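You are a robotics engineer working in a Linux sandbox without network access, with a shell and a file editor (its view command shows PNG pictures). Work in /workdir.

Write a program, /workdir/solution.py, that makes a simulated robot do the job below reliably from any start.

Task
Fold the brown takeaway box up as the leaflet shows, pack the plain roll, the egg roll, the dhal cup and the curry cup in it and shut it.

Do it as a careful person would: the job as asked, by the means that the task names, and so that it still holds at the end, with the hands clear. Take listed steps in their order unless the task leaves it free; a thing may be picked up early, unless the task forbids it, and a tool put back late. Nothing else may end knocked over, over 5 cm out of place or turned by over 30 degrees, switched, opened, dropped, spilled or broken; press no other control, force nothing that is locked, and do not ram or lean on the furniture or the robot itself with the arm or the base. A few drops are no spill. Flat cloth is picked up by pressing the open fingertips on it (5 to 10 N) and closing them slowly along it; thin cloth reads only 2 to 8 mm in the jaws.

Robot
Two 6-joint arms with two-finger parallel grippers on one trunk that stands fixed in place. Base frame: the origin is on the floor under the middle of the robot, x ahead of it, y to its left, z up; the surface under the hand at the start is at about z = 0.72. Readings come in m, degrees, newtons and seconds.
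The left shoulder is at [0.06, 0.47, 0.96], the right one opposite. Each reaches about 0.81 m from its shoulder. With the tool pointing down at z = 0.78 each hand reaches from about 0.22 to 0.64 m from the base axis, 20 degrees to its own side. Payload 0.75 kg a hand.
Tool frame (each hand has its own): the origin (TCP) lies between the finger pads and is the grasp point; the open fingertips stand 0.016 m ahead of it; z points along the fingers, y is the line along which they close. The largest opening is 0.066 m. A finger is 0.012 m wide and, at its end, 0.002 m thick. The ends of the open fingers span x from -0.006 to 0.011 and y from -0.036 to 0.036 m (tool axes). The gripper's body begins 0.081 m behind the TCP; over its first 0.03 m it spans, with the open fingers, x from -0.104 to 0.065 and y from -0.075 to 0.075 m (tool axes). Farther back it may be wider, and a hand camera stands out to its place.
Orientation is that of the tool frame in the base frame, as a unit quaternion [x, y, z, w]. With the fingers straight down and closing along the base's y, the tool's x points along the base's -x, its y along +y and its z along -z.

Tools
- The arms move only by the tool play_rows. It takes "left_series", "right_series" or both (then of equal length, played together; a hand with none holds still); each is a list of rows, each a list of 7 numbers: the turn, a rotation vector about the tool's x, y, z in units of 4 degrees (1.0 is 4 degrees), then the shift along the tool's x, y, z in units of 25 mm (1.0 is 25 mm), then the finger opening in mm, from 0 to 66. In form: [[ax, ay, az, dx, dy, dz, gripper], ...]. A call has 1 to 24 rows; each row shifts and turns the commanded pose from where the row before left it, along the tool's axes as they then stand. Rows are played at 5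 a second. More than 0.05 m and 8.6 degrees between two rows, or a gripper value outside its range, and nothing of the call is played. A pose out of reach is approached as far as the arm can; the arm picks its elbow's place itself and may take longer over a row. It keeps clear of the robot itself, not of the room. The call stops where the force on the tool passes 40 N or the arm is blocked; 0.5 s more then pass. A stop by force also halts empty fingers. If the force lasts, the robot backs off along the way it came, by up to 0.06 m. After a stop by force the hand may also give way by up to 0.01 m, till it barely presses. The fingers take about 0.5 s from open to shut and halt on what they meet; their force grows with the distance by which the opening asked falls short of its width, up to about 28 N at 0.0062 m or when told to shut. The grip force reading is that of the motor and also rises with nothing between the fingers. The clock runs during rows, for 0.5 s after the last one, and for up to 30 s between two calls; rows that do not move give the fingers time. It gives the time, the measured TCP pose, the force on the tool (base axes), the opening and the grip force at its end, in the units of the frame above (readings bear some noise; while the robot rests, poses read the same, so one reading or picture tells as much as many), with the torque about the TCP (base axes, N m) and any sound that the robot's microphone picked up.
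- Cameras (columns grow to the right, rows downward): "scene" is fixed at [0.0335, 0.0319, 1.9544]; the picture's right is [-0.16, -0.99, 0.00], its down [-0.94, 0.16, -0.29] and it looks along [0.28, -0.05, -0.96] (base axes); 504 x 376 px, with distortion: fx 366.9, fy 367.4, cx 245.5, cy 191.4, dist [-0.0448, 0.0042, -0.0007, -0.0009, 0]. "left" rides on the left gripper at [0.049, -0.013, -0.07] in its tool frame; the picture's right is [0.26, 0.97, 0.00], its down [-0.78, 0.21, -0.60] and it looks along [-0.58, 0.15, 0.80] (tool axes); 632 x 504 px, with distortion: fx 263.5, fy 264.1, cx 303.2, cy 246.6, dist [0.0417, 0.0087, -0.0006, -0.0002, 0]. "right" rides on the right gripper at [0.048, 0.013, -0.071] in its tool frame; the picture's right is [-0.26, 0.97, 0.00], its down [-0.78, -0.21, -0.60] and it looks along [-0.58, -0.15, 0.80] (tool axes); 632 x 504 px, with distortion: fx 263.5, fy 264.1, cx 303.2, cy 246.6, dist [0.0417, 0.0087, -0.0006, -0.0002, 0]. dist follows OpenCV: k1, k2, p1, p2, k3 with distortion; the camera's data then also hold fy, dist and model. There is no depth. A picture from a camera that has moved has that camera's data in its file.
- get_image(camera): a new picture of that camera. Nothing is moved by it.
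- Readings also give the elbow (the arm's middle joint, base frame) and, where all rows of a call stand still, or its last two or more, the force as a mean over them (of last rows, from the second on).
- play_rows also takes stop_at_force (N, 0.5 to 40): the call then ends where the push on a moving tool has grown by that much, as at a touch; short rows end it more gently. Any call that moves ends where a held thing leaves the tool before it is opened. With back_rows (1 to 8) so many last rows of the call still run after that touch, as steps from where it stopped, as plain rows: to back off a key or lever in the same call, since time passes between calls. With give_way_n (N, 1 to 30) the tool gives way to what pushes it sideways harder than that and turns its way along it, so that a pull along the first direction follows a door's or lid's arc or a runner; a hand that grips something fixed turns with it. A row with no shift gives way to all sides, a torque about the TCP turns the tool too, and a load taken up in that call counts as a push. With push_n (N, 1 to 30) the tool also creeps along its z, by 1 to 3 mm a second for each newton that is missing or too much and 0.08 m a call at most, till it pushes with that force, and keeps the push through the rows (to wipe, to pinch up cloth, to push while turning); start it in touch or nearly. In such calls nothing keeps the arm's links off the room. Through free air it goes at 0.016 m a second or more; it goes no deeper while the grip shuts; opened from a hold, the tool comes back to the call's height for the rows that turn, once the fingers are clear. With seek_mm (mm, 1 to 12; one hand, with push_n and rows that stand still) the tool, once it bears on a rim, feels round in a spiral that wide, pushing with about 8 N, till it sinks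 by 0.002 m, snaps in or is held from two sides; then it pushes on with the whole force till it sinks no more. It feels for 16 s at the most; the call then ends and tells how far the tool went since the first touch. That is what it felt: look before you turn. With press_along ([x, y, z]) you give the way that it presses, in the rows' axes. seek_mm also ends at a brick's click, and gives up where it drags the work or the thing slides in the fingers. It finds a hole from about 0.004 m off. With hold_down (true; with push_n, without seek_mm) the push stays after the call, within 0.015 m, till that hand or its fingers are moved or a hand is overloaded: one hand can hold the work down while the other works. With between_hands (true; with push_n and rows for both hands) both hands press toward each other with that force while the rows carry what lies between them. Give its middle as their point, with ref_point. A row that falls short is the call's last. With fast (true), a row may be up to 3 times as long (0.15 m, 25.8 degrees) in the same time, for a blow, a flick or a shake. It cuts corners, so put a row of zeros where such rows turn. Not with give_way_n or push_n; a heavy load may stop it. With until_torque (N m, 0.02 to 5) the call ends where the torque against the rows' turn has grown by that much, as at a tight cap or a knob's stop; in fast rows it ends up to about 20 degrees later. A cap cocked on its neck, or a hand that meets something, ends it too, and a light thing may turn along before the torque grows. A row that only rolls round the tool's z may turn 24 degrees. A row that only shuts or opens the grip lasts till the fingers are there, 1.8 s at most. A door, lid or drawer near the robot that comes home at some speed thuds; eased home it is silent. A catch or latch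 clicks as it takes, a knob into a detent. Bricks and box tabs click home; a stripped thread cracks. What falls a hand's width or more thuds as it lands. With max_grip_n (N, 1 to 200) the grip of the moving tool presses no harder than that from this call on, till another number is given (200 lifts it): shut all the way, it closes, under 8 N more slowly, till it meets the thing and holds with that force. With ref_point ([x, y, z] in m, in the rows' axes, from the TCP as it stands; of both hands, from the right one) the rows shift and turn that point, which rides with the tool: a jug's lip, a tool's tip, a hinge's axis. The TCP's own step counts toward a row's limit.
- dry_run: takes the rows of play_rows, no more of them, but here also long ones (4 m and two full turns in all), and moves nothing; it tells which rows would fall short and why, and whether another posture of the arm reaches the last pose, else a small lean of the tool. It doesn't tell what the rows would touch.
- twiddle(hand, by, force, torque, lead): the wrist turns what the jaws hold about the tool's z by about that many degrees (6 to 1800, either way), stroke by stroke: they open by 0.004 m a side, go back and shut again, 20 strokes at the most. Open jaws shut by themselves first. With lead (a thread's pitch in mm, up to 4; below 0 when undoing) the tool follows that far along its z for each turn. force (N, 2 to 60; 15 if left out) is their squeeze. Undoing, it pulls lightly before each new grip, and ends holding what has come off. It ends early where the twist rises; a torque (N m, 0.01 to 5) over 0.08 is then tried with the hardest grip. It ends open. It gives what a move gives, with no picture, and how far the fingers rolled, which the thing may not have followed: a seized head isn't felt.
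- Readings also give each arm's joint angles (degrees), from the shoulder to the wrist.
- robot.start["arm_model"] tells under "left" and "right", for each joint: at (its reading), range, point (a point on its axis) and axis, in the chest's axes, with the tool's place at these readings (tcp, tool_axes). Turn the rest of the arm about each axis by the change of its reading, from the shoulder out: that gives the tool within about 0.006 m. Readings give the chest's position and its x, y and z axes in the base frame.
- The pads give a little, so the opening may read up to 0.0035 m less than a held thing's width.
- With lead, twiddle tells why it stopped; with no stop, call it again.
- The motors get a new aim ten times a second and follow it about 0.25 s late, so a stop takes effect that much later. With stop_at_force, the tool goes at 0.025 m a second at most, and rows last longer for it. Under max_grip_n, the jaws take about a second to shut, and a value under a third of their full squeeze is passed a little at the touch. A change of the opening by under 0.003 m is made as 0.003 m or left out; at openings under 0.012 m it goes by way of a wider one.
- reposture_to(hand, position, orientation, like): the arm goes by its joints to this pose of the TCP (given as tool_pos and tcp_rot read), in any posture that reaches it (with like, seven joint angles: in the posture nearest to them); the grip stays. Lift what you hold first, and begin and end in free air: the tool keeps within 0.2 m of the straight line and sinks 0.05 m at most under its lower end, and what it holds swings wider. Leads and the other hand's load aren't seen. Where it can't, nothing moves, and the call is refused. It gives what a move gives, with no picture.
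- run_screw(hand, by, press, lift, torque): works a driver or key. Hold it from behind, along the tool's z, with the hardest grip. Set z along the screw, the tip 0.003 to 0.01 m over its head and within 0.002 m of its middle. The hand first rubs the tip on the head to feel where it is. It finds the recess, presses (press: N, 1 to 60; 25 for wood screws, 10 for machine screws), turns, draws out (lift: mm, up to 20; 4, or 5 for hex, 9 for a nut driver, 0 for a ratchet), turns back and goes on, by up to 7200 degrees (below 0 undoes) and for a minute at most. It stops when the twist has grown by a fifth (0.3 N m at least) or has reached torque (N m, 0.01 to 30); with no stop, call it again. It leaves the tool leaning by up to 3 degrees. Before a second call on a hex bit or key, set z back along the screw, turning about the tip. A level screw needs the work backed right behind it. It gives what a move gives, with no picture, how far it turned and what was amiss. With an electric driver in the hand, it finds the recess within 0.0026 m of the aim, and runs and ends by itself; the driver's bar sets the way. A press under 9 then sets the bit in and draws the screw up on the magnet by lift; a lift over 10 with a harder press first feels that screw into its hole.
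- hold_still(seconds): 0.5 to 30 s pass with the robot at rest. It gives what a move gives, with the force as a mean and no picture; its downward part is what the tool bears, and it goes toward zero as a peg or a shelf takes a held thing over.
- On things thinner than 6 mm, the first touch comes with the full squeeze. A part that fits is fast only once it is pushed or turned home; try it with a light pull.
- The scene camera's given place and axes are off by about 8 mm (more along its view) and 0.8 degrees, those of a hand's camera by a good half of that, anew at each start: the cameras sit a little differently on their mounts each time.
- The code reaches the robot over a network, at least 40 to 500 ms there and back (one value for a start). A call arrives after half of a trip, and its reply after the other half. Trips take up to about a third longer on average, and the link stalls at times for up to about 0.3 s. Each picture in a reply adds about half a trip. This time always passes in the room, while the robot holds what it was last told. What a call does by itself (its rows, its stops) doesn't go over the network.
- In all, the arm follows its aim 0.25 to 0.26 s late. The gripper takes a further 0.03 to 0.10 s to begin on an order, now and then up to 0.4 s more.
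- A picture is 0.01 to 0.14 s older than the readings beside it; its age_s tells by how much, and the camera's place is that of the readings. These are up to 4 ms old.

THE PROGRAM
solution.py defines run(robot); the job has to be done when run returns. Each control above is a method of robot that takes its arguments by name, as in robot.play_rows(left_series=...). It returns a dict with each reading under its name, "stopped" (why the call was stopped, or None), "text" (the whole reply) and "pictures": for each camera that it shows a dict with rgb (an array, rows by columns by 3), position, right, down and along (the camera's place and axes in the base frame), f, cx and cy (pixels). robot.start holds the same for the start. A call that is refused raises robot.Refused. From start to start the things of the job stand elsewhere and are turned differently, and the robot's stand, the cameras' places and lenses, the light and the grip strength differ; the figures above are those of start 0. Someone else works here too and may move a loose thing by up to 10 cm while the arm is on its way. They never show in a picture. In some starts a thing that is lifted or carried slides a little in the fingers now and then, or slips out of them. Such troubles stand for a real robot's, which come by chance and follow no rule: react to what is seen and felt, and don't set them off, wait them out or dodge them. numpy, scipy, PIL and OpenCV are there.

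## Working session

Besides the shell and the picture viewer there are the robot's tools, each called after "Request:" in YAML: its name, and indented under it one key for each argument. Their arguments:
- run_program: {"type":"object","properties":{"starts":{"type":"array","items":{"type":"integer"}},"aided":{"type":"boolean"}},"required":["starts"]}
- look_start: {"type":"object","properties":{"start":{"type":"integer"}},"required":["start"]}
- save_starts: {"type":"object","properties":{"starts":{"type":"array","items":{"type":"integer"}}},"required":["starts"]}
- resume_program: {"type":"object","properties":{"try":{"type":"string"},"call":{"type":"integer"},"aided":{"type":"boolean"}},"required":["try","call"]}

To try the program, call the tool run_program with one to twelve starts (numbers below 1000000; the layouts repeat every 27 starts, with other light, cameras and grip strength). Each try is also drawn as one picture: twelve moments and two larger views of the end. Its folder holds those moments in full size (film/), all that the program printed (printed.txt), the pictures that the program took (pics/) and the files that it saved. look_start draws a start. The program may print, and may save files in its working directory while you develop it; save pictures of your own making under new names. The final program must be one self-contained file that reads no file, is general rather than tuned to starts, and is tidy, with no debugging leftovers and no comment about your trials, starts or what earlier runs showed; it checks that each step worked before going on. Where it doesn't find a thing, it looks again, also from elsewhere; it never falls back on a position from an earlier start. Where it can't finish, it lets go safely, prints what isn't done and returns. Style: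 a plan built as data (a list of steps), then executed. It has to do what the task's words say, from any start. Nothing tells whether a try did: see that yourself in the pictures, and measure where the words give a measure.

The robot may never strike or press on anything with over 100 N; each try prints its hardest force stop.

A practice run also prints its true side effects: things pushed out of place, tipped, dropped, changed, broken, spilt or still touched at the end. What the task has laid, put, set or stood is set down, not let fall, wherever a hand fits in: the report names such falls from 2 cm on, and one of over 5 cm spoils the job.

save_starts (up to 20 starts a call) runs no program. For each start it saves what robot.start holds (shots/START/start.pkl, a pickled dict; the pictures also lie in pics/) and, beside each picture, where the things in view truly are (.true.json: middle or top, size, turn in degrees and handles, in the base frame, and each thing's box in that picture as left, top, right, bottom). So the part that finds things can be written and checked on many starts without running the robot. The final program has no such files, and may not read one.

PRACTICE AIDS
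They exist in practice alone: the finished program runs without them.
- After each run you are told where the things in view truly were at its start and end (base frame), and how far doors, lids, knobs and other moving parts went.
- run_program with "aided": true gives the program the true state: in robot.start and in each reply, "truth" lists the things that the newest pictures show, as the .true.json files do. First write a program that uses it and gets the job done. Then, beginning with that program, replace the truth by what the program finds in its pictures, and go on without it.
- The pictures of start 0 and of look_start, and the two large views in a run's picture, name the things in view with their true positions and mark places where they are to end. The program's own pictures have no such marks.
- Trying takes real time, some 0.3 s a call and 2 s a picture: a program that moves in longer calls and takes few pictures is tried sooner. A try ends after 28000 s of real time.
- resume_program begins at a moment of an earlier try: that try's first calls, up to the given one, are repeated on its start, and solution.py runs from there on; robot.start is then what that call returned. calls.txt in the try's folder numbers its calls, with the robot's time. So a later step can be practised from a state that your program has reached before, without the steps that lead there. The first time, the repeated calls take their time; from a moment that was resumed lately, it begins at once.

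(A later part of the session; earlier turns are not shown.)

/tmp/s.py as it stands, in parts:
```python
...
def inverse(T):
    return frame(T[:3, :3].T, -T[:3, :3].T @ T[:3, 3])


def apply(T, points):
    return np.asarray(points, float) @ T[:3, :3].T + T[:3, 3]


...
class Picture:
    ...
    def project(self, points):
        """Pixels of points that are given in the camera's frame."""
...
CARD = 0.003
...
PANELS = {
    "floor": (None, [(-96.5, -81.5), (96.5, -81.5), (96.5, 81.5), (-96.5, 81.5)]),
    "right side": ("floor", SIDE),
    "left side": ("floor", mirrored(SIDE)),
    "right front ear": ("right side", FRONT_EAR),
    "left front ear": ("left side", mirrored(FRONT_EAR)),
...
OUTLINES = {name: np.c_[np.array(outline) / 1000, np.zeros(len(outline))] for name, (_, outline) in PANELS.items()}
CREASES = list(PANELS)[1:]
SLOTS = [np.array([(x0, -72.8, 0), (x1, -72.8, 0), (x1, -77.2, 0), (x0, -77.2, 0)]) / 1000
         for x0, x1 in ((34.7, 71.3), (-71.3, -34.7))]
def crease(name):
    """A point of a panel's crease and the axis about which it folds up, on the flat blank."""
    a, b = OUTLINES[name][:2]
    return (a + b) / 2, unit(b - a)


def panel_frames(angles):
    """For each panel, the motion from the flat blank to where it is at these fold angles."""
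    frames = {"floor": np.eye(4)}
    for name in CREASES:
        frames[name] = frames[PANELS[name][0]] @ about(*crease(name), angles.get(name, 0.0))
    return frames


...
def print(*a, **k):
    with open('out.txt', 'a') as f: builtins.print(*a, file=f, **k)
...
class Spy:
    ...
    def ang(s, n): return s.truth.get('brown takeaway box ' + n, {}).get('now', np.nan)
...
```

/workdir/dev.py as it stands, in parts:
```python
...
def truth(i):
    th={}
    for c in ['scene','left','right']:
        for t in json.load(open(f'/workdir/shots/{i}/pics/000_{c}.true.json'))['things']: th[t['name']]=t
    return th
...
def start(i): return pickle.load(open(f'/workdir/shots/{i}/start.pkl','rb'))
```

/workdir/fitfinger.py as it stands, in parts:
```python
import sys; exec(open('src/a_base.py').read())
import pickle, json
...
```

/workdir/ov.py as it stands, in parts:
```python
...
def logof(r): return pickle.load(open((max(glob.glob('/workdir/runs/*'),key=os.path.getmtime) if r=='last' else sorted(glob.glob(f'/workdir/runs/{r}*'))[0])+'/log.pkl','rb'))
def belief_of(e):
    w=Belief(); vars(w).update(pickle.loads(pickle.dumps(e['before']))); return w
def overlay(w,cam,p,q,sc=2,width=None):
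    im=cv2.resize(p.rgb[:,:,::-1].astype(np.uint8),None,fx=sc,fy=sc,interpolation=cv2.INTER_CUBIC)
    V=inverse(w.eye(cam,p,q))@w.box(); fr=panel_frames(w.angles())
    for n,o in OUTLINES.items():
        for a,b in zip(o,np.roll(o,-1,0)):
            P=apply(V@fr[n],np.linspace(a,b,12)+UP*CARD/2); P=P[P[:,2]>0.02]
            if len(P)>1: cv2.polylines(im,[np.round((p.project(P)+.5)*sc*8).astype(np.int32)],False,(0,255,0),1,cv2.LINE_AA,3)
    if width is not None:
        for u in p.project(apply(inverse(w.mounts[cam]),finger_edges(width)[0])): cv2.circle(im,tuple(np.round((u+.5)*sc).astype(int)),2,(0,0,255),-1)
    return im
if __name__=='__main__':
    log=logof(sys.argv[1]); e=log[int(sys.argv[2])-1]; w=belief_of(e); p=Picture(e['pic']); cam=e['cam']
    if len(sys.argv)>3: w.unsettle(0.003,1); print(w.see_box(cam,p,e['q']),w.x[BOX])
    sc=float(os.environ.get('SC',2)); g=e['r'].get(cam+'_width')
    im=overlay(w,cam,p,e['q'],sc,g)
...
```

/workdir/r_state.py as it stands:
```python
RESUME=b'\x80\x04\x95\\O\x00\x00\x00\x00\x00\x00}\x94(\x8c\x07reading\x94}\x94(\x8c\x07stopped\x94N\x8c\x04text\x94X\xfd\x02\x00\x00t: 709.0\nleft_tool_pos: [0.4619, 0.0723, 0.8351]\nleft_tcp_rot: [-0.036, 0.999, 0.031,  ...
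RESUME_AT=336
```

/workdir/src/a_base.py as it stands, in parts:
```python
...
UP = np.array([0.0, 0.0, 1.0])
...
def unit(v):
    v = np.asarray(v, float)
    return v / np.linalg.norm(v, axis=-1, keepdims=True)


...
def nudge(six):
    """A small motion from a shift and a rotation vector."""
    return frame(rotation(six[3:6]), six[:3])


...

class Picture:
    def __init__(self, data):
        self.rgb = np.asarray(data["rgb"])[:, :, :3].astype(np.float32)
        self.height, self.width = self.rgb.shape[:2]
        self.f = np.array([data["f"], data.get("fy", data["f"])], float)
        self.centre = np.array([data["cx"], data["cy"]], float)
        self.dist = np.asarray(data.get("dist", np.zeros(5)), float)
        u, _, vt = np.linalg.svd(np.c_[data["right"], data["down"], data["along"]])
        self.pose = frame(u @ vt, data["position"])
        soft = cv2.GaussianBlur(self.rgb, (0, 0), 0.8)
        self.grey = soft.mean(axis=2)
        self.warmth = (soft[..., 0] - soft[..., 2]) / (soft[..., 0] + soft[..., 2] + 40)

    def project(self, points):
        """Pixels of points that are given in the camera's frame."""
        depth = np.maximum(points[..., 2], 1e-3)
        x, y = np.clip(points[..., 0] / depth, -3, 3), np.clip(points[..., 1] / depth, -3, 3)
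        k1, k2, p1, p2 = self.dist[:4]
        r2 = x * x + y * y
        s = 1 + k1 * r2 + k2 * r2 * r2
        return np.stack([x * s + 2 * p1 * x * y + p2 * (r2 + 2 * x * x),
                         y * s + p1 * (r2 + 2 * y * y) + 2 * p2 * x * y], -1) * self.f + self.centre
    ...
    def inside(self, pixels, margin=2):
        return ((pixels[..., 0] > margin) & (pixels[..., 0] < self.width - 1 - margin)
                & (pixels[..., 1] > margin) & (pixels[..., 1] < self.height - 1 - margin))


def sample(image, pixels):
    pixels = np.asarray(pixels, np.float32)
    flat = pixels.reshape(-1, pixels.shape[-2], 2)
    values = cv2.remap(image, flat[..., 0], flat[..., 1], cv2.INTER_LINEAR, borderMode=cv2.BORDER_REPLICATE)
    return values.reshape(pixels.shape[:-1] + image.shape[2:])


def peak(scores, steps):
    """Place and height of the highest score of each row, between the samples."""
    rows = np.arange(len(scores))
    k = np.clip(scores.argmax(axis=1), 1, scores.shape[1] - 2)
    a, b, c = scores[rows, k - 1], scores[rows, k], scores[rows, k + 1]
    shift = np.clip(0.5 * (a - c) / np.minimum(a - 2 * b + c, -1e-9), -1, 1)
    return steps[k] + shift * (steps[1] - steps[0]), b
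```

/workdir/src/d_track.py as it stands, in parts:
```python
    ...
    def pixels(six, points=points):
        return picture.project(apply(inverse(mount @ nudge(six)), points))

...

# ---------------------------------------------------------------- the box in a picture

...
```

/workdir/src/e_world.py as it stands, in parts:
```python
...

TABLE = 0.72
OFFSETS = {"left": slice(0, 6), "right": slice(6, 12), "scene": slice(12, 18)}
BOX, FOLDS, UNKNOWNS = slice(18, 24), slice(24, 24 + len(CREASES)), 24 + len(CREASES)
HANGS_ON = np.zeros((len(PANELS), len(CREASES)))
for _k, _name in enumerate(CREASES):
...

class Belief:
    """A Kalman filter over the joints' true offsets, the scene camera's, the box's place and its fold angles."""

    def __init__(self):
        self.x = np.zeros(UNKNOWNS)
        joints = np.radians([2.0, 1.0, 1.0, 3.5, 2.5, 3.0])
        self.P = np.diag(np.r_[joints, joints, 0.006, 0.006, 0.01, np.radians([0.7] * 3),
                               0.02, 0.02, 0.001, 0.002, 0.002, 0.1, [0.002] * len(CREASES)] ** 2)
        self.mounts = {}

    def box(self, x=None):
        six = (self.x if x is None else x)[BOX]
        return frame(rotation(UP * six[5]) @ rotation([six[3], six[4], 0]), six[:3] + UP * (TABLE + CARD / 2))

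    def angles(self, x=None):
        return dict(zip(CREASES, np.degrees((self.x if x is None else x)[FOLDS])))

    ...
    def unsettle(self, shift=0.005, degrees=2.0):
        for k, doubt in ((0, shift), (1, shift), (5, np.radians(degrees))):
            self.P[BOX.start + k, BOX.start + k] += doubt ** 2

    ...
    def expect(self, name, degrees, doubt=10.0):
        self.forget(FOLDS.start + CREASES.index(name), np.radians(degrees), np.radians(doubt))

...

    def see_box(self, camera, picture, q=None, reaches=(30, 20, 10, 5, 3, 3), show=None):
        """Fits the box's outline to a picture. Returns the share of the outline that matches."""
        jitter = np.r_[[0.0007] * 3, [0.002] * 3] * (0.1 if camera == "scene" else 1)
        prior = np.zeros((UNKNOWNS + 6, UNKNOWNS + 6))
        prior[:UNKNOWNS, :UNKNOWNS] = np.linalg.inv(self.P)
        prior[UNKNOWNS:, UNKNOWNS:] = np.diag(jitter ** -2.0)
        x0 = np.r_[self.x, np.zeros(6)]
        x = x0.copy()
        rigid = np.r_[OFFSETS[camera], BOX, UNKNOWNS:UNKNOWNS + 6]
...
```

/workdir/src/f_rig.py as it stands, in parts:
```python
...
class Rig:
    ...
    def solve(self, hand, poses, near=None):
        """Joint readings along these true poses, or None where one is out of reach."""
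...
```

View /workdir/v/a.png

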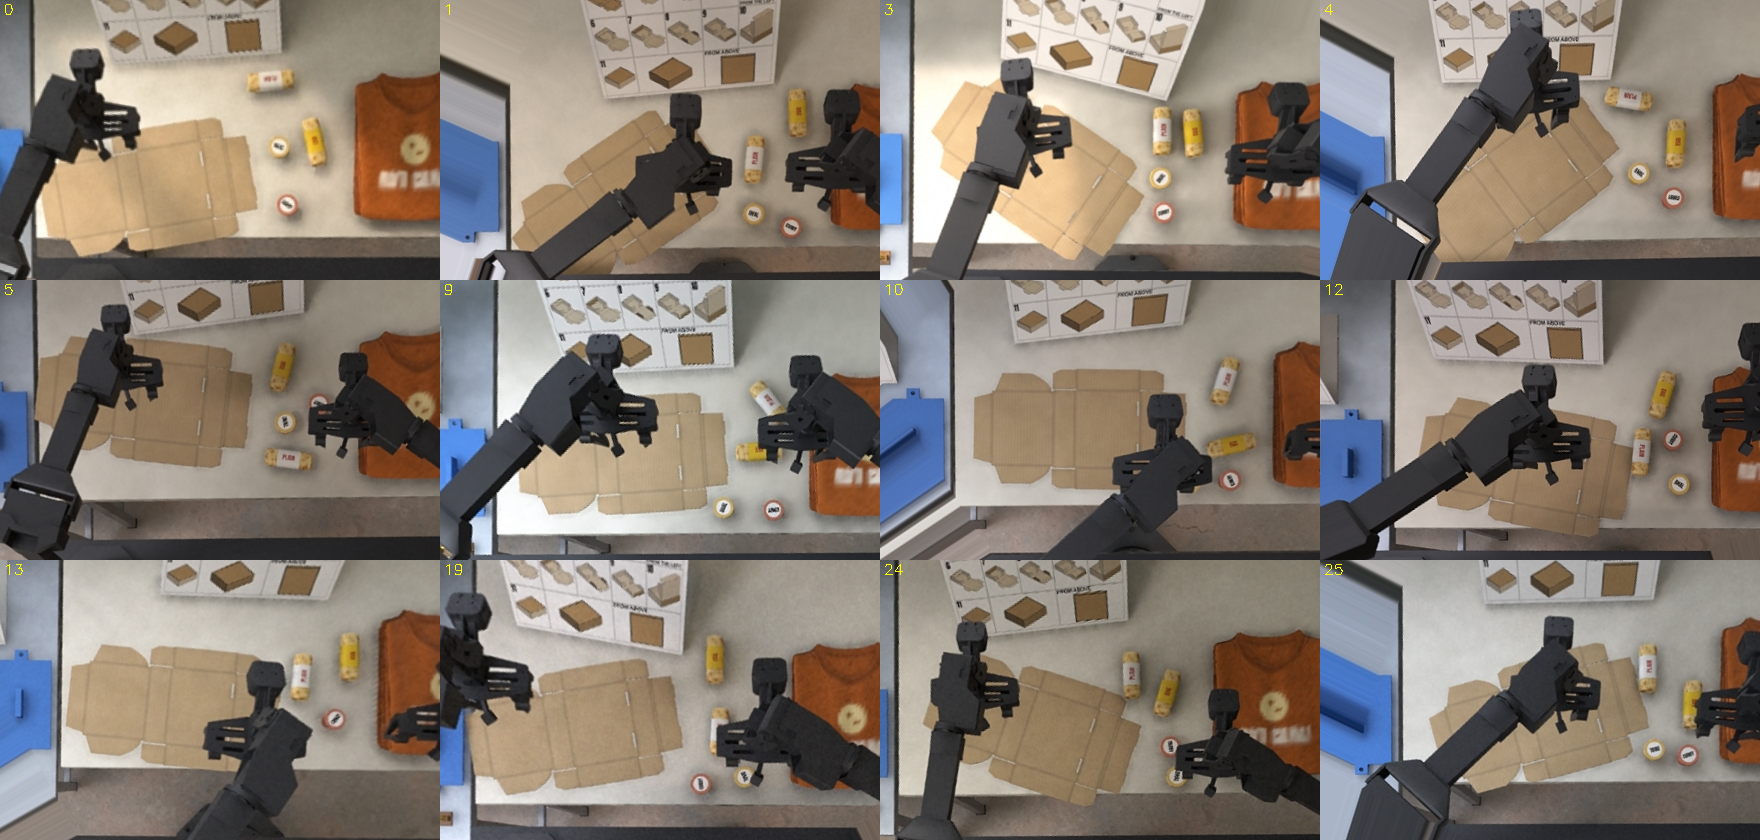

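```bash
cd /workdir
cat > /tmp/fm.py <<'E'
import sys; sys.path.insert(0,'/workdir')
from ov import *
ims=[]
HULL=np.array([(-0.0012,0,0.016),(0.0088,0,0.016),(0.0088,0.0014,0.016),(-0.0168,0.004,-0.03),(0.0137,0.0117,-0.008),(0.014,0.002,-0.008),(0.02,0.04,-0.03),(0.02,0.04,-0.055),(-0.026,0.004,-0.055),(0.018,0.004,-0.055)])
for r,n in (('029',40),('042',162),('043',186),('052',196),('067',340),('067',338)):
    log=logof(r)
    while log[n-1]['kind']!='pic': n+=1
    e=log[n-1]; p=Picture(e['pic']); w=belief_of(e); cam=e['cam']; g=e['r'][cam+'_width']
    im=np.clip(p.rgb[:,:,::-1]*1.5,0,255).astype(np.uint8).copy()
    for s in (-1,1):
        P=HULL.copy(); P[:,1]=s*(P[:,1]+g/2)
        u=p.project(apply(inverse(w.mounts[cam]),P))
        cv2.polylines(im,[cv2.convexHull(u.astype(np.int32))],True,(0,255,0),1)
    ims.append(cv2.rotate(im,cv2.ROTATE_180))
cv2.imwrite('v/a.png',cv2.resize(np.vstack([np.hstack(ims[:3]),np.hstack(ims[3:])]),None,fx=.75,fy=.75,interpolation=cv2.INTER_AREA))
E
python3 /tmp/fm.py
```

```text
Traceback (most recent call last):
  File "/tmp/fm.py", line 8, in <module>
    e=log[n-1]; p=Picture(e['pic']); w=belief_of(e); cam=e['cam']; g=e['r'][cam+'_width']
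                                                                     ~~~~~~^^^^^^^^^^^^^^
KeyError: 'left_width'
```

View /workdir/v/a.png

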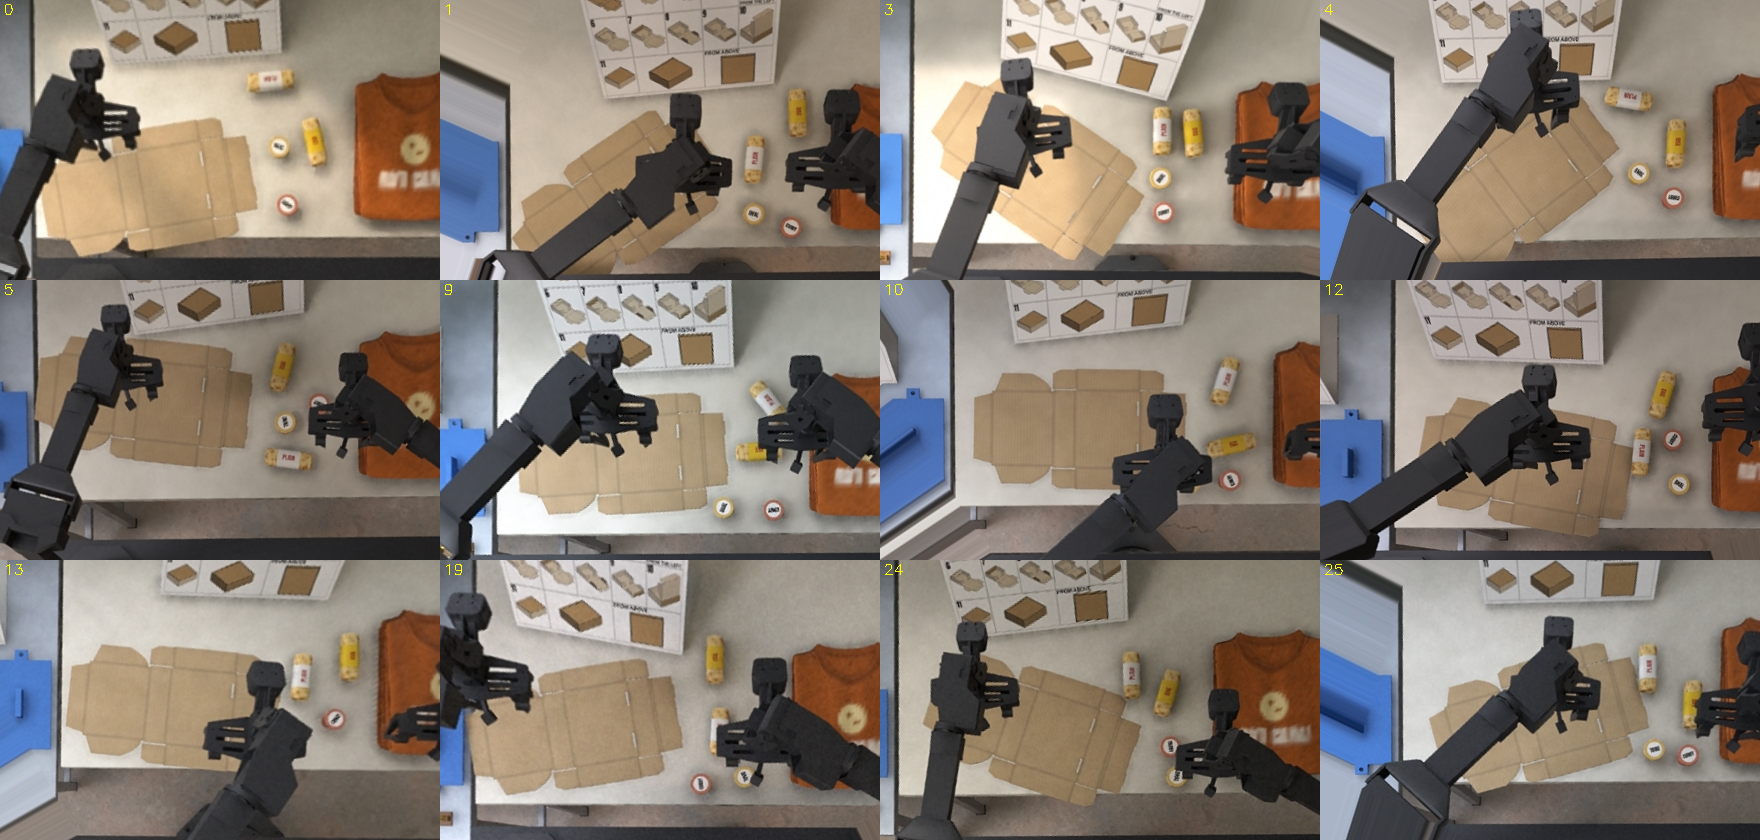

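```bash
cd /workdir && cat >> ov.py <<'E'
E
python3 - <<'E'
s=open('/workdir/ov.py').read()
s=s.replace("def overlay(","def width_at(log,n,cam):\n    return next((e['r'][cam+'_width'] for e in log[n-1::-1] if cam+'_width' in e.get('r',{})),None)\ndef overlay(")
s=s.replace("g=e['r'].get(cam+'_width')","g=width_at(log,int(sys.argv[2]),cam)")
open('/workdir/ov.py','w').write(s)
E
sed -i "s/g=e\['r'\]\[cam+'_width'\]/g=width_at(log,n,cam)/" /tmp/fm.py && python3 /tmp/fm.py && echo ok
```

```text
ok
```

View /workdir/v/a.png

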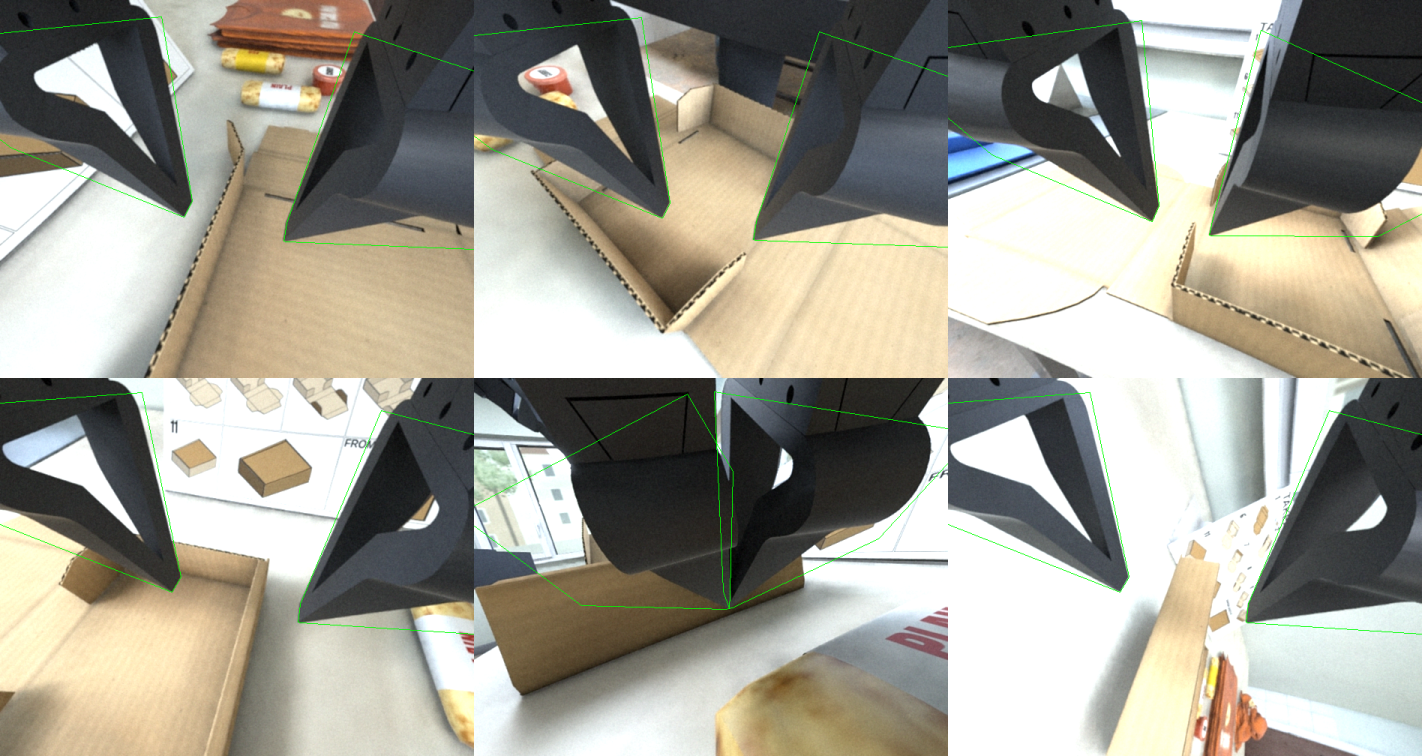

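```bash
cd /workdir && cp -r src /tmp/src_ctx7 && mkdir -p old && cp -r src old/src_ctx7 && python3 - <<'E'
s=open('src/d_track.py').read()
a=s.index("# ---------------------------------------------------------------- the box in a picture")
s=s[:a].rstrip('\n')+'''


def finger_mask(picture, mount, opening):
    """Where a hand's fingers stand in its own picture."""
    mask = np.zeros(picture.grey.shape, np.uint8)
    for side in (-1, 1):
        corners = np.array([(-0.0012, 0, 0.016), (0.0088, 0, 0.016), (0.0088, 0.0014, 0.016), (0.0137, 0.0117, -0.008),
                            (0.016, 0.03, -0.03), (0.016, 0.035, -0.055), (-0.04, 0.004, -0.085), (-0.04, 0.06, -0.085)])
        corners[:, 1] = side * (corners[:, 1] + opening / 2)
        cv2.fillConvexPoly(mask, cv2.convexHull(picture.project(apply(inverse(mount), corners)).astype(np.int32)), 1)
    return mask


# ---------------------------------------------------------------- the box in a picture

def covers(name, points):
    """Which points of the flat blank lie on this panel."""
    def within(loop):
        a, b = loop[:, None, :2], np.roll(loop, -1, axis=0)[:, None, :2]
        spans = (a[..., 1] > points[:, 1]) != (b[..., 1] > points[:, 1])
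        rise = np.where(b[..., 1] == a[..., 1], 1, b[..., 1] - a[..., 1])
        cross = a[..., 0] + (points[:, 1] - a[..., 1]) * (b[..., 0] - a[..., 0]) / rise
        return (spans & (points[:, 0] < cross)).sum(axis=0) % 2 == 1
    on = within(OUTLINES[name])
    return on & ~within(SLOTS[0]) & ~within(SLOTS[1]) if name == "floor" else on


def edge_samples(spacing=0.005):
    """Points along the panels' edges: panel, place, direction of the edge, the way out of the card, and whether it is cut."""
    rows = []
    for index, name in enumerate(PANELS):
        for loop in [OUTLINES[name]] + (SLOTS if name == "floor" else []):
            for a, b in zip(loop, np.roll(loop, -1, axis=0)):
                length = np.linalg.norm(b - a)
                if length > 0.008:
                    way, count = (b - a) / length, int(round(length / spacing))
                    rows += [[index, *(a + (b - a) * share), *way, way[1], -way[0], 0.0] for share in (np.arange(count) + 0.5) / count]
    rows = np.array(rows)
    cut = ~np.any([covers(name, rows[:, 1:3] + rows[:, 7:9] * 0.0008) for name in PANELS], axis=0)
    return rows[:, 0].astype(int), rows[:, 1:4], rows[:, 4:7], rows[:, 7:10], cut


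EDGE_PANEL, EDGE_POINT, EDGE_WAY, EDGE_OUT, EDGE_CUT = edge_samples()
EDGE_FLUTED = EDGE_CUT & (np.abs(EDGE_WAY[:, 1]) > 0.7)  # cuts across the flutes show as dark, dashed lines
HANGS_ON = np.zeros((len(PANELS), len(CREASES)), bool)
for _k, _name in enumerate(CREASES):
    HANGS_ON[_k + 1] = HANGS_ON[list(PANELS).index(PANELS[_name][0])]
    HANGS_ON[_k + 1, _k] = True


def first_hit(frames, eye, rays):
    """For rays from the eye, in the box's frame: how many of their lengths away the card is."""
    depth = np.full(len(rays), np.inf)
    for name in PANELS:
        back = inverse(frames[name])
        origin, ways = apply(back, eye), rays @ back[:3, :3].T
        t = -origin[2] / np.where(np.abs(ways[:, 2]) < 1e-9, 1e-9, ways[:, 2])
        hit = (t > 0) & (t < depth) & covers(name, origin[:2] + ways[:, :2] * t[:, None])
        depth[hit] = t[hit]
    return depth


def posed(frames, panels, vectors, weight=1.0):
    """Points (or directions, with weight 0) of the flat blank, carried along with their panels."""
    F = np.array([frames[name] for name in PANELS])[panels]
    return np.einsum("nij,nj->ni", F[:, :3, :3], vectors) + weight * F[:, :3, 3]


class Outline:
    """Where the edges of the box are to show in a picture: against the background, or as fluted cuts."""

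    def __init__(self, picture, view, frames, among):
        index = np.flatnonzero(among)
        panel, eye = EDGE_PANEL[index], inverse(view)[:3, 3]
        middle = posed(frames, panel, EDGE_POINT[index])
        way, out = posed(frames, panel, EDGE_WAY[index], 0), posed(frames, panel, EDGE_OUT[index], 0)
        distance = np.linalg.norm(middle - eye, axis=1)
        aside = unit(np.cross(way, middle - eye))
        aside *= np.where((aside * out).sum(axis=1) < 0, -1, 1)[:, None]
        facing = (out * (eye - middle)).sum(axis=1) / distance
        fluted = EDGE_FLUTED[index] & (facing * CARD * picture.f[0] / distance > 1.8) & (out[:, 2] > 0.3)
        fluted &= first_hit(frames, eye, middle + out * 0.002 - eye) > 1
        face = np.sign((np.cross(out, way) * aside).sum(axis=1)) * ~fluted
        flat = EDGE_POINT[index] + UP * (face * CARD / 2)[:, None]
        points = posed(frames, panel, flat)
        clear = np.isinf(first_hit(frames, eye, points + aside * (distance * 0.006 + 0.0012 * ~EDGE_CUT[index])[:, None] - eye))
        at = picture.project(apply(view, points))
        along = (picture.project(apply(view, points + way * 1e-4)) - at) * 10 + 1e-9  # pixels for a millimetre
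        across = unit(along)[:, ::-1] * (1, -1)
        across *= np.sign(((picture.project(apply(view, points + aside * 1e-4)) - at) * across).sum(axis=1))[:, None]
        use = (fluted | clear) & (apply(view, points)[:, 2] > 0.03) & picture.inside(at, 4)
        use &= sample(picture.hidden, at[None])[0] < 0.01
        self.picture, self.index, self.flat, self.fluted = picture, index[use], flat[use], fluted[use]
        self.at, self.along, self.across = at[use], along[use], across[use]

    def evidence(self, steps):
        """How clearly each edge shows that many pixels outward of its place; 1 is clear."""
        picture, line = self.picture, self.at[:, None] + self.across[:, None] * steps[:, None]
        ridge = np.mean([sample(picture.flutes, line + self.along[:, None] * mm) for mm in (-3, -1.5, 0, 1.5, 3)], axis=0)
        step = sample(picture.warmth, line - self.across[:, None] * 1.5) - sample(picture.warmth, line + self.across[:, None] * 1.5)
        shown = (sample(picture.hidden, line) < 0.01) & picture.inside(line)
        return np.where(self.fluted[:, None], ridge / 0.25, step / 0.08) * shown
'''
open('src/d_track.py','w').write(s)

s=open('src/a_base.py').read()
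s=s.replace('''(soft[..., 0] + soft[..., 2] + 40)
''','''(soft[..., 0] + soft[..., 2] + 40)
        shade = np.log(self.grey + 10)
        self.flutes = cv2.GaussianBlur(cv2.morphologyEx(shade, cv2.MORPH_BLACKHAT, disc(11)), (0, 0), 1.0)
        self.hidden = np.zeros_like(self.grey)
        self.hide(cv2.morphologyEx(((self.grey < 55) & (self.warmth < 0.1)).astype(np.uint8), cv2.MORPH_OPEN, disc(7)))

    def hide(self, mask):
        """Notes where the robot itself stands in the picture."""
        self.hidden = np.maximum(self.hidden, cv2.dilate(mask, disc(9)))
''')
s=s.replace('''class Picture:
''','''def disc(size):
    return cv2.getStructuringElement(cv2.MORPH_ELLIPSE, (size, size))


class Picture:
''')
open('src/a_base.py','w').write(s)

s=open('src/e_world.py').read()
a=s.index("HANGS_ON = "); b=s.index("\n\nclass Belief")
s=s[:a]+s[b:]
a=s.index("    def see_box(")
s=s[:a]+'''    def see_box(self, camera, picture, q=None, moved=None):
        """Fits the box to a picture; `moved` gives the angles between which creases may have come to rest.

        Returns the share of the edges in view that match."""
        moved = moved or {}
        sight = Sight(self, camera, picture, q)
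        unsure = HANGS_ON[EDGE_PANEL][:, [CREASES.index(name) for name in moved]].any(axis=1)
        sight.fit((30, 20, 10, 5), ~unsure)
        for name, span in moved.items():
            sight.scan(name, *span)
        match = sight.fit((10, 6, 3, 3), EDGE_PANEL >= 0)
        if match > GOOD_MATCH:
            self.x, self.P = sight.x[:UNKNOWNS], np.linalg.inv(sight.certainty)[:UNKNOWNS, :UNKNOWNS]
        self.last_sight = sight
        return match


class Sight:
    """The fit of a belief to one picture. Six more unknowns take up the camera's own small error."""

    def __init__(self, belief, camera, picture, q):
        self.belief, self.camera, self.picture, self.q = belief, camera, picture, q
        jitter = np.r_[[0.0007] * 3, [0.002] * 3] * (0.1 if camera == "scene" else 1)
        self.prior = np.diag(np.r_[np.zeros(UNKNOWNS), jitter ** -2.0])
        self.prior[:UNKNOWNS, :UNKNOWNS] = np.linalg.inv(belief.P)
        self.expected = np.r_[belief.x, np.zeros(6)]
        self.x, self.certainty = self.expected.copy(), self.prior

    def view(self, x):
        return inverse(self.belief.eye(self.camera, self.picture, self.q, x) @ nudge(x[UNKNOWNS:])) @ self.belief.box(x)

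    def outline(self, x, among):
        return Outline(self.picture, self.view(x), panel_frames(self.belief.angles(x)), among)

    def scan(self, name, low, high):
        """Sets a crease to the angle at which the edges of what hangs on it show best."""
        k, steps = CREASES.index(name), np.arange(-2.5, 2.6, 0.5)

        def merit(angle):
            self.x[FOLDS.start + k] = angle
            outline = self.outline(self.x, HANGS_ON[EDGE_PANEL, k])
            if len(outline.index) == 0:
                return 0.0
            shown = np.clip(outline.evidence(steps), 0, 1) * (1 - (steps / 5) ** 2)
            return (shown.max(axis=1) - 0.45).sum() - 0.5 * self.prior[FOLDS.start + k, FOLDS.start + k] * (angle - self.expected[FOLDS.start + k]) ** 2

        self.x[FOLDS.start + k] = max(np.radians(np.arange(low, high + 0.1, 1.5)), key=merit)

    def fit(self, reaches, among):
        """Draws the outline onto the edges found within fewer and fewer pixels. Returns the share that matches."""
        picture, match = self.picture, 0.0
        rigid = np.r_[OFFSETS[self.camera], BOX, UNKNOWNS:UNKNOWNS + 6]
        for reach in reaches:
            outline = self.outline(self.x, among & ((EDGE_PANEL != 0) | (reach < 6)))
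            if len(outline.index) < 10:
                return 0.0
            steps = np.arange(-reach, reach + 0.1, 0.5)
            offset, strength = peak(outline.evidence(steps) * np.exp(-0.5 * (steps / reach) ** 2), steps)
            use = strength > 0.4
            if use.sum() < 10:
                return 0.0
            found, across = (outline.at + outline.across * offset[:, None])[use], outline.across[use]
            flat, index = outline.flat[use], outline.index[use]
            scale = max(0.6, reach / 5) * np.where(EDGE_CUT[index], 1, 1.6)
            for _ in range(3):
                x, V, frames = self.x, self.view(self.x), panel_frames(self.belief.angles(self.x))
                points = posed(frames, EDGE_PANEL[index], flat)
                seen = apply(V, points)
                at = picture.project(seen)
                miss = ((at - found) * across).sum(axis=1)
                slope = np.stack([((picture.project(seen + step) - at) * across).sum(axis=1) / 1e-6
                                  for step in np.eye(3) * 1e-6], axis=1)
                J = np.zeros((len(miss), len(x)))
                for k in rigid:
                    J[:, k] = ((apply(self.view(x + 1e-6 * (np.arange(len(x)) == k)), points) - seen) * slope).sum(axis=1) / 1e-6
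                for k, name in enumerate(CREASES):
                    pivot, axis = crease(name)
                    swing = np.cross(frames[name][:3, :3] @ axis, points - apply(frames[name], pivot))
                    J[:, FOLDS.start + k] = (swing @ V[:3, :3].T * slope).sum(axis=1) * HANGS_ON[EDGE_PANEL[index], k]
                weight = 1 / (scale ** 2 + miss ** 2) / 4
                self.certainty = J.T @ (J * weight[:, None]) + self.prior
                self.x = x - np.linalg.solve(self.certainty, J.T @ (weight * miss) + self.prior @ (x - self.expected))
            match = float((np.abs(miss) < 2.5 * scale).sum() / len(outline.index))
        return match
'''
s=s.replace('''TABLE = 0.72
''','''TABLE = 0.72
GOOD_MATCH = 0.45
''')
open('src/e_world.py','w').write(s)
E
cat > evs.py <<'E'
"""evs.py run [n...] : re-fit logged pictures with hidden fold angles; draws failures"""
import sys,time
from ov import *
def truth_at(log,n):
    t={}
    for e in log[:n]:
        for u in e.get('r',{}).get('truth') or []: t[u['name']]=u
    return t
def short(n): return ''.join(w[0] for w in n.split()).upper() if n != 'lid' else 'lid'
def draw_sight(s,sc=1):
    im=cv2.resize(s.picture.rgb[:,:,::-1].astype(np.uint8),None,fx=sc,fy=sc)
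    o=s.outline(s.x,EDGE_PANEL>=0)
    if len(o.index):
        ev=o.evidence(np.arange(-1.5,1.6,.5)).max(1)
        for a,f,e in zip(o.at,o.fluted,ev): cv2.circle(im,tuple(np.round((a+.5)*sc).astype(int)),2,((255,255,0) if f else (0,200,0)) if e>0.4 else (0,0,255),-1)
    return im if s.camera=='scene' else cv2.rotate(im,cv2.ROTATE_180)
def tile(ims,cols,sc=1):
    h=max(i.shape[0] for i in ims); w=max(i.shape[1] for i in ims); M=np.zeros((-(-len(ims)//cols)*h,cols*w,3),np.uint8)
    for k,i in enumerate(ims): M[k//cols*h:k//cols*h+i.shape[0],k%cols*w:k%cols*w+i.shape[1]]=i
    cv2.imwrite('/workdir/v/a.png',cv2.resize(M,None,fx=sc,fy=sc,interpolation=cv2.INTER_AREA))
if __name__=='__main__':
    ims=[]; rng=np.random.default_rng(0)
    for r in sys.argv[1:]:
        r,*ns=r.split(':'); log=logof(r); prev=None
        for n,e in enumerate(log,1):
            if e['kind']!='pic': continue
            t=truth_at(log,n); ang={k:t.get('brown takeaway box '+k,{}).get('now',0) for k in CREASES}
            ch=[k for k in CREASES if prev and abs(ang[k]-prev[k])>4][:1]; prev=ang
            if ns and str(n) not in ns: continue
            w=belief_of(e); p=Picture(e['pic']); cam=e['cam']; g=width_at(log,n,cam)
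            if g is not None: p.hide(finger_mask(p,w.mounts[cam],g))
            for k in CREASES: w.expect(k,ang[k],2)
            for k in ch: w.expect(k,ang[k]+rng.normal()*12,25)
            w.x[BOX][:2]+=rng.normal(size=2)*0.004; w.unsettle(0.006,2)
            t0=time.time(); m=w.see_box(cam,p,e['q'],{k:(max(-5,ang[k]-45),ang[k]+35) for k in ch}); b=t['brown takeaway box']; A=w.angles()
            print(r,n,cam[0],'m %.2f'%m,'t %.1f'%(time.time()-t0),((w.x[BOX][:2]-b['centre'][:2])*1000).round(0),round(np.degrees(w.x[BOX][5])-b['yaw'],1),*[f"{short(k)}{'*'*(k in ch)}={A[k]:.0f}({ang[k]:.0f})" for k in CREASES if k in ch or abs(A[k]-ang[k])>2.5])
            im=draw_sight(w.last_sight); cv2.putText(im,f'{r}:{n}',(3,20),0,0.7,(0,255,255),2); ims.append(im)
    if len(ims)<=12: tile(ims,4 if len(ims)>6 else 3,0.7)
E
python3 evs.py 029 030 042 043 056
```

```text
029 26 l m 1.00 t 0.1 [-0. -3.] -0.9
029 33 l m 0.92 t 0.3 [-0. -4.] -1.2 RS*=84(84)
029 40 l m 0.97 t 0.3 [-1. -2.] -0.5 RS*=90(91)
029 42 l m 0.88 t 0.1 [-2.  1.] -0.4
029 49 l m 0.84 t 0.1 [-2.  0.] -0.9
029 56 l m 0.92 t 0.2 [-1.  0.] -0.8 LS*=28(29)
029 63 l m 0.89 t 0.3 [-1.  0.] -0.7 LS*=65(65)
029 70 l m 1.00 t 0.3 [-2. -0.] -0.6 LS*=88(88)
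030 72 l m 0.96 t 0.1 [ 2. -4.] -1.2
030 78 l m 0.95 t 0.2 [ 0. -4.] -1.0 RFE*=31(31)
030 80 l m 0.98 t 0.1 [ 1. -3.] -1.2
030 86 l m 0.94 t 0.3 [ 1. -4.] -0.5 RS*=87(87)
030 88 l m 0.95 t 0.1 [ 1. -2.] -0.2
030 94 l m 0.97 t 0.2 [ 1. -2.] -0.7 LFE*=36(36)
030 96 l m 0.96 t 0.1 [ 0. -1.] -0.6 RBE*=-39(-31)
030 102 l m 0.96 t 0.3 [-0. -2.] -0.7 LFE*=71(72)
030 104 l m 0.77 t 0.1 [-0. -3.] -1.2 BW=-3(-0)
030 110 l m 0.94 t 0.2 [-3. -5.] -0.2 RBE*=27(28)
030 112 l m 0.87 t 0.1 [ 1. -5.] -0.1
030 118 l m 0.90 t 0.3 [-1. -4.] -1.0 RBE*=67(67)
030 120 l m 0.98 t 0.1 [ 0. -2.] -0.7
030 126 l m 0.78 t 0.2 [ 1. -3.] -0.3 LS=86(89) LBE*=34(34) BW=3(0) lid=4(0)
030 128 l m 0.78 t 0.1 [-1. -2.] -0.6
030 134 l m 0.84 t 0.2 [-2. -3.] -0.7 LBE*=66(66)
042 135 l m 0.83 t 0.1 [-2. -3.] -0.7
042 137 l m 0.95 t 0.1 [-1. -5.] -0.3
042 143 l m 0.99 t 0.2 [ 1. -3.] -0.6 RS*=74(74)
042 144 l m 0.99 t 0.1 [ 0. -3.] -0.4
042 146 l m 0.92 t 0.1 [ 1. -1.] -0.3
042 152 l m 0.96 t 0.2 [ 0. -2.] -0.6 LS*=77(78)
042 153 l m 0.92 t 0.1 [ 0. -2.] -0.6
042 156 l m 0.84 t 0.1 [-2. -3.] -0.4
042 162 l m 0.76 t 0.3 [-1. -3.] -0.9 RS*=84(85)
042 163 l m 0.75 t 0.1 [-1. -3.] -0.8
042 166 l m 0.83 t 0.1 [-1. -2.] -1.0
042 172 l m 0.83 t 0.3 [ 1. -2.] -1.1 RS=88(85) LS*=82(84)
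042 174 l m 0.95 t 0.1 [ 2. -1.] -1.0
042 182 l m 0.00 t 0.2 [-3.  1.] 0.0 LS*=61(66)
042 185 l m 0.88 t 0.3 [ 2. -1.] -1.1 LS*=84(84) lid=3(0)
043 173 l m 0.72 t 0.1 [ 1. -2.] -0.9 RS=88(85)
043 175 l m 0.82 t 0.1 [-1. -3.] -1.2
043 186 l m 0.86 t 0.3 [-1. -2.] -0.9 FW*=37(38)
056 277 l m 1.00 t 0.1 [-1.  1.] -0.3
056 284 l m 1.00 t 0.2 [-1. -2.] -0.1 RBE*=91(83)
056 291 l m 0.98 t 0.2 [ 1. -3.] 0.1 LLW*=95(96)
056 293 l m 1.00 t 0.1 [-2. -5.] -0.4
056 300 l m 1.00 t 0.1 [-2. -3.] -0.7
056 307 l m 0.98 t 0.2 [ 2. -2.] 0.1 LF*=30(27)
056 314 l m 0.95 t 0.1 [-2. -2.] 0.0
056 321 l m 0.97 t 0.1 [-3. -3.] -0.4
056 328 l m 0.97 t 0.1 [-3. -3.] -0.1
056 335 l m 0.95 t 0.1 [-3. -2.] -0.1
056 342 l m 1.00 t 0.1 [-1. -2.] 0.1
```

```bash
cd /workdir && cat > /tmp/fd.py <<'E'
import sys; sys.path.insert(0,'/workdir')
from evs import *
def topview(p,pose,c,half,z,res):
    g=np.arange(half,-half,-res)
    X,Y=np.meshgrid(c[0]+g,c[1]+g,indexing='ij')
    return sample(p.rgb,p.project(apply(inverse(pose),np.stack([X,Y,X*0+z],-1))))[:,:,::-1].astype(np.uint8).copy()
rows=[]
for name in ('plain roll','egg roll','dhal cup','curry cup'):
    ims=[]
    for cams,cnt in ((('scene',),4),(('left','right'),8)):
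        got=0
        for i in (3,1,0,10,25,9,12,13,19,4,5,6,7,8,2,11,14,15,16,18,20,21,22,23,24,26):
            for cam in cams:
                th={t['name']:t for t in json.load(open(f'shots/{i}/pics/000_{cam}.true.json'))['things']}
                if name in th and got<cnt:
                    p=Picture(start(i)['pictures'][cam]); c=th[name]['centre']; u=p.project(apply(inverse(p.pose),c))
                    if not p.inside(u,30) or p.hidden[int(u[1]),int(u[0])]: continue
                    im=topview(p,p.pose,c,0.075,0.74,0.001); cv2.putText(im,f'{i}{cam[0]}',(2,12),0,0.45,(255,0,0),1); ims.append(im); got+=1
    rows+=ims+[ims[0]*0]*(12-len(ims))
tile(rows,12)
t=truth(0)
for k in t:
    if 'brown' not in k: print(t[k])
print([ (i,[round(v,2) for v in u['centre'][:2]],u['yaw']) for i in range(27) for k,u in truth(i).items() if 'leaf' in k])
E
python3 /tmp/fd.py | cut -c1-900
```

```text
{'name': 'plain roll', 'centre': [0.619, 0.075, 0.733], 'size': [0.042, 0.115, 0.027], 'yaw': 6.0, 'tilt': 0, 'foot_top_z': [0.72, 0.747]}
{'name': 'egg roll', 'centre': [0.47, -0.033, 0.733], 'size': [0.042, 0.115, 0.027], 'yaw': -77.0, 'tilt': 0, 'foot_top_z': [0.72, 0.747]}
{'name': 'dhal cup', 'centre': [0.456, 0.054, 0.734], 'size': [0.051, 0.051, 0.028], 'yaw': -112.0, 'tilt': 0, 'foot_top_z': [0.72, 0.748]}
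{'name': 'curry cup', 'centre': [0.315, 0.034, 0.734], 'size': [0.051, 0.051, 0.028], 'yaw': -126.0, 'tilt': 0, 'foot_top_z': [0.72, 0.748]}
[]
```

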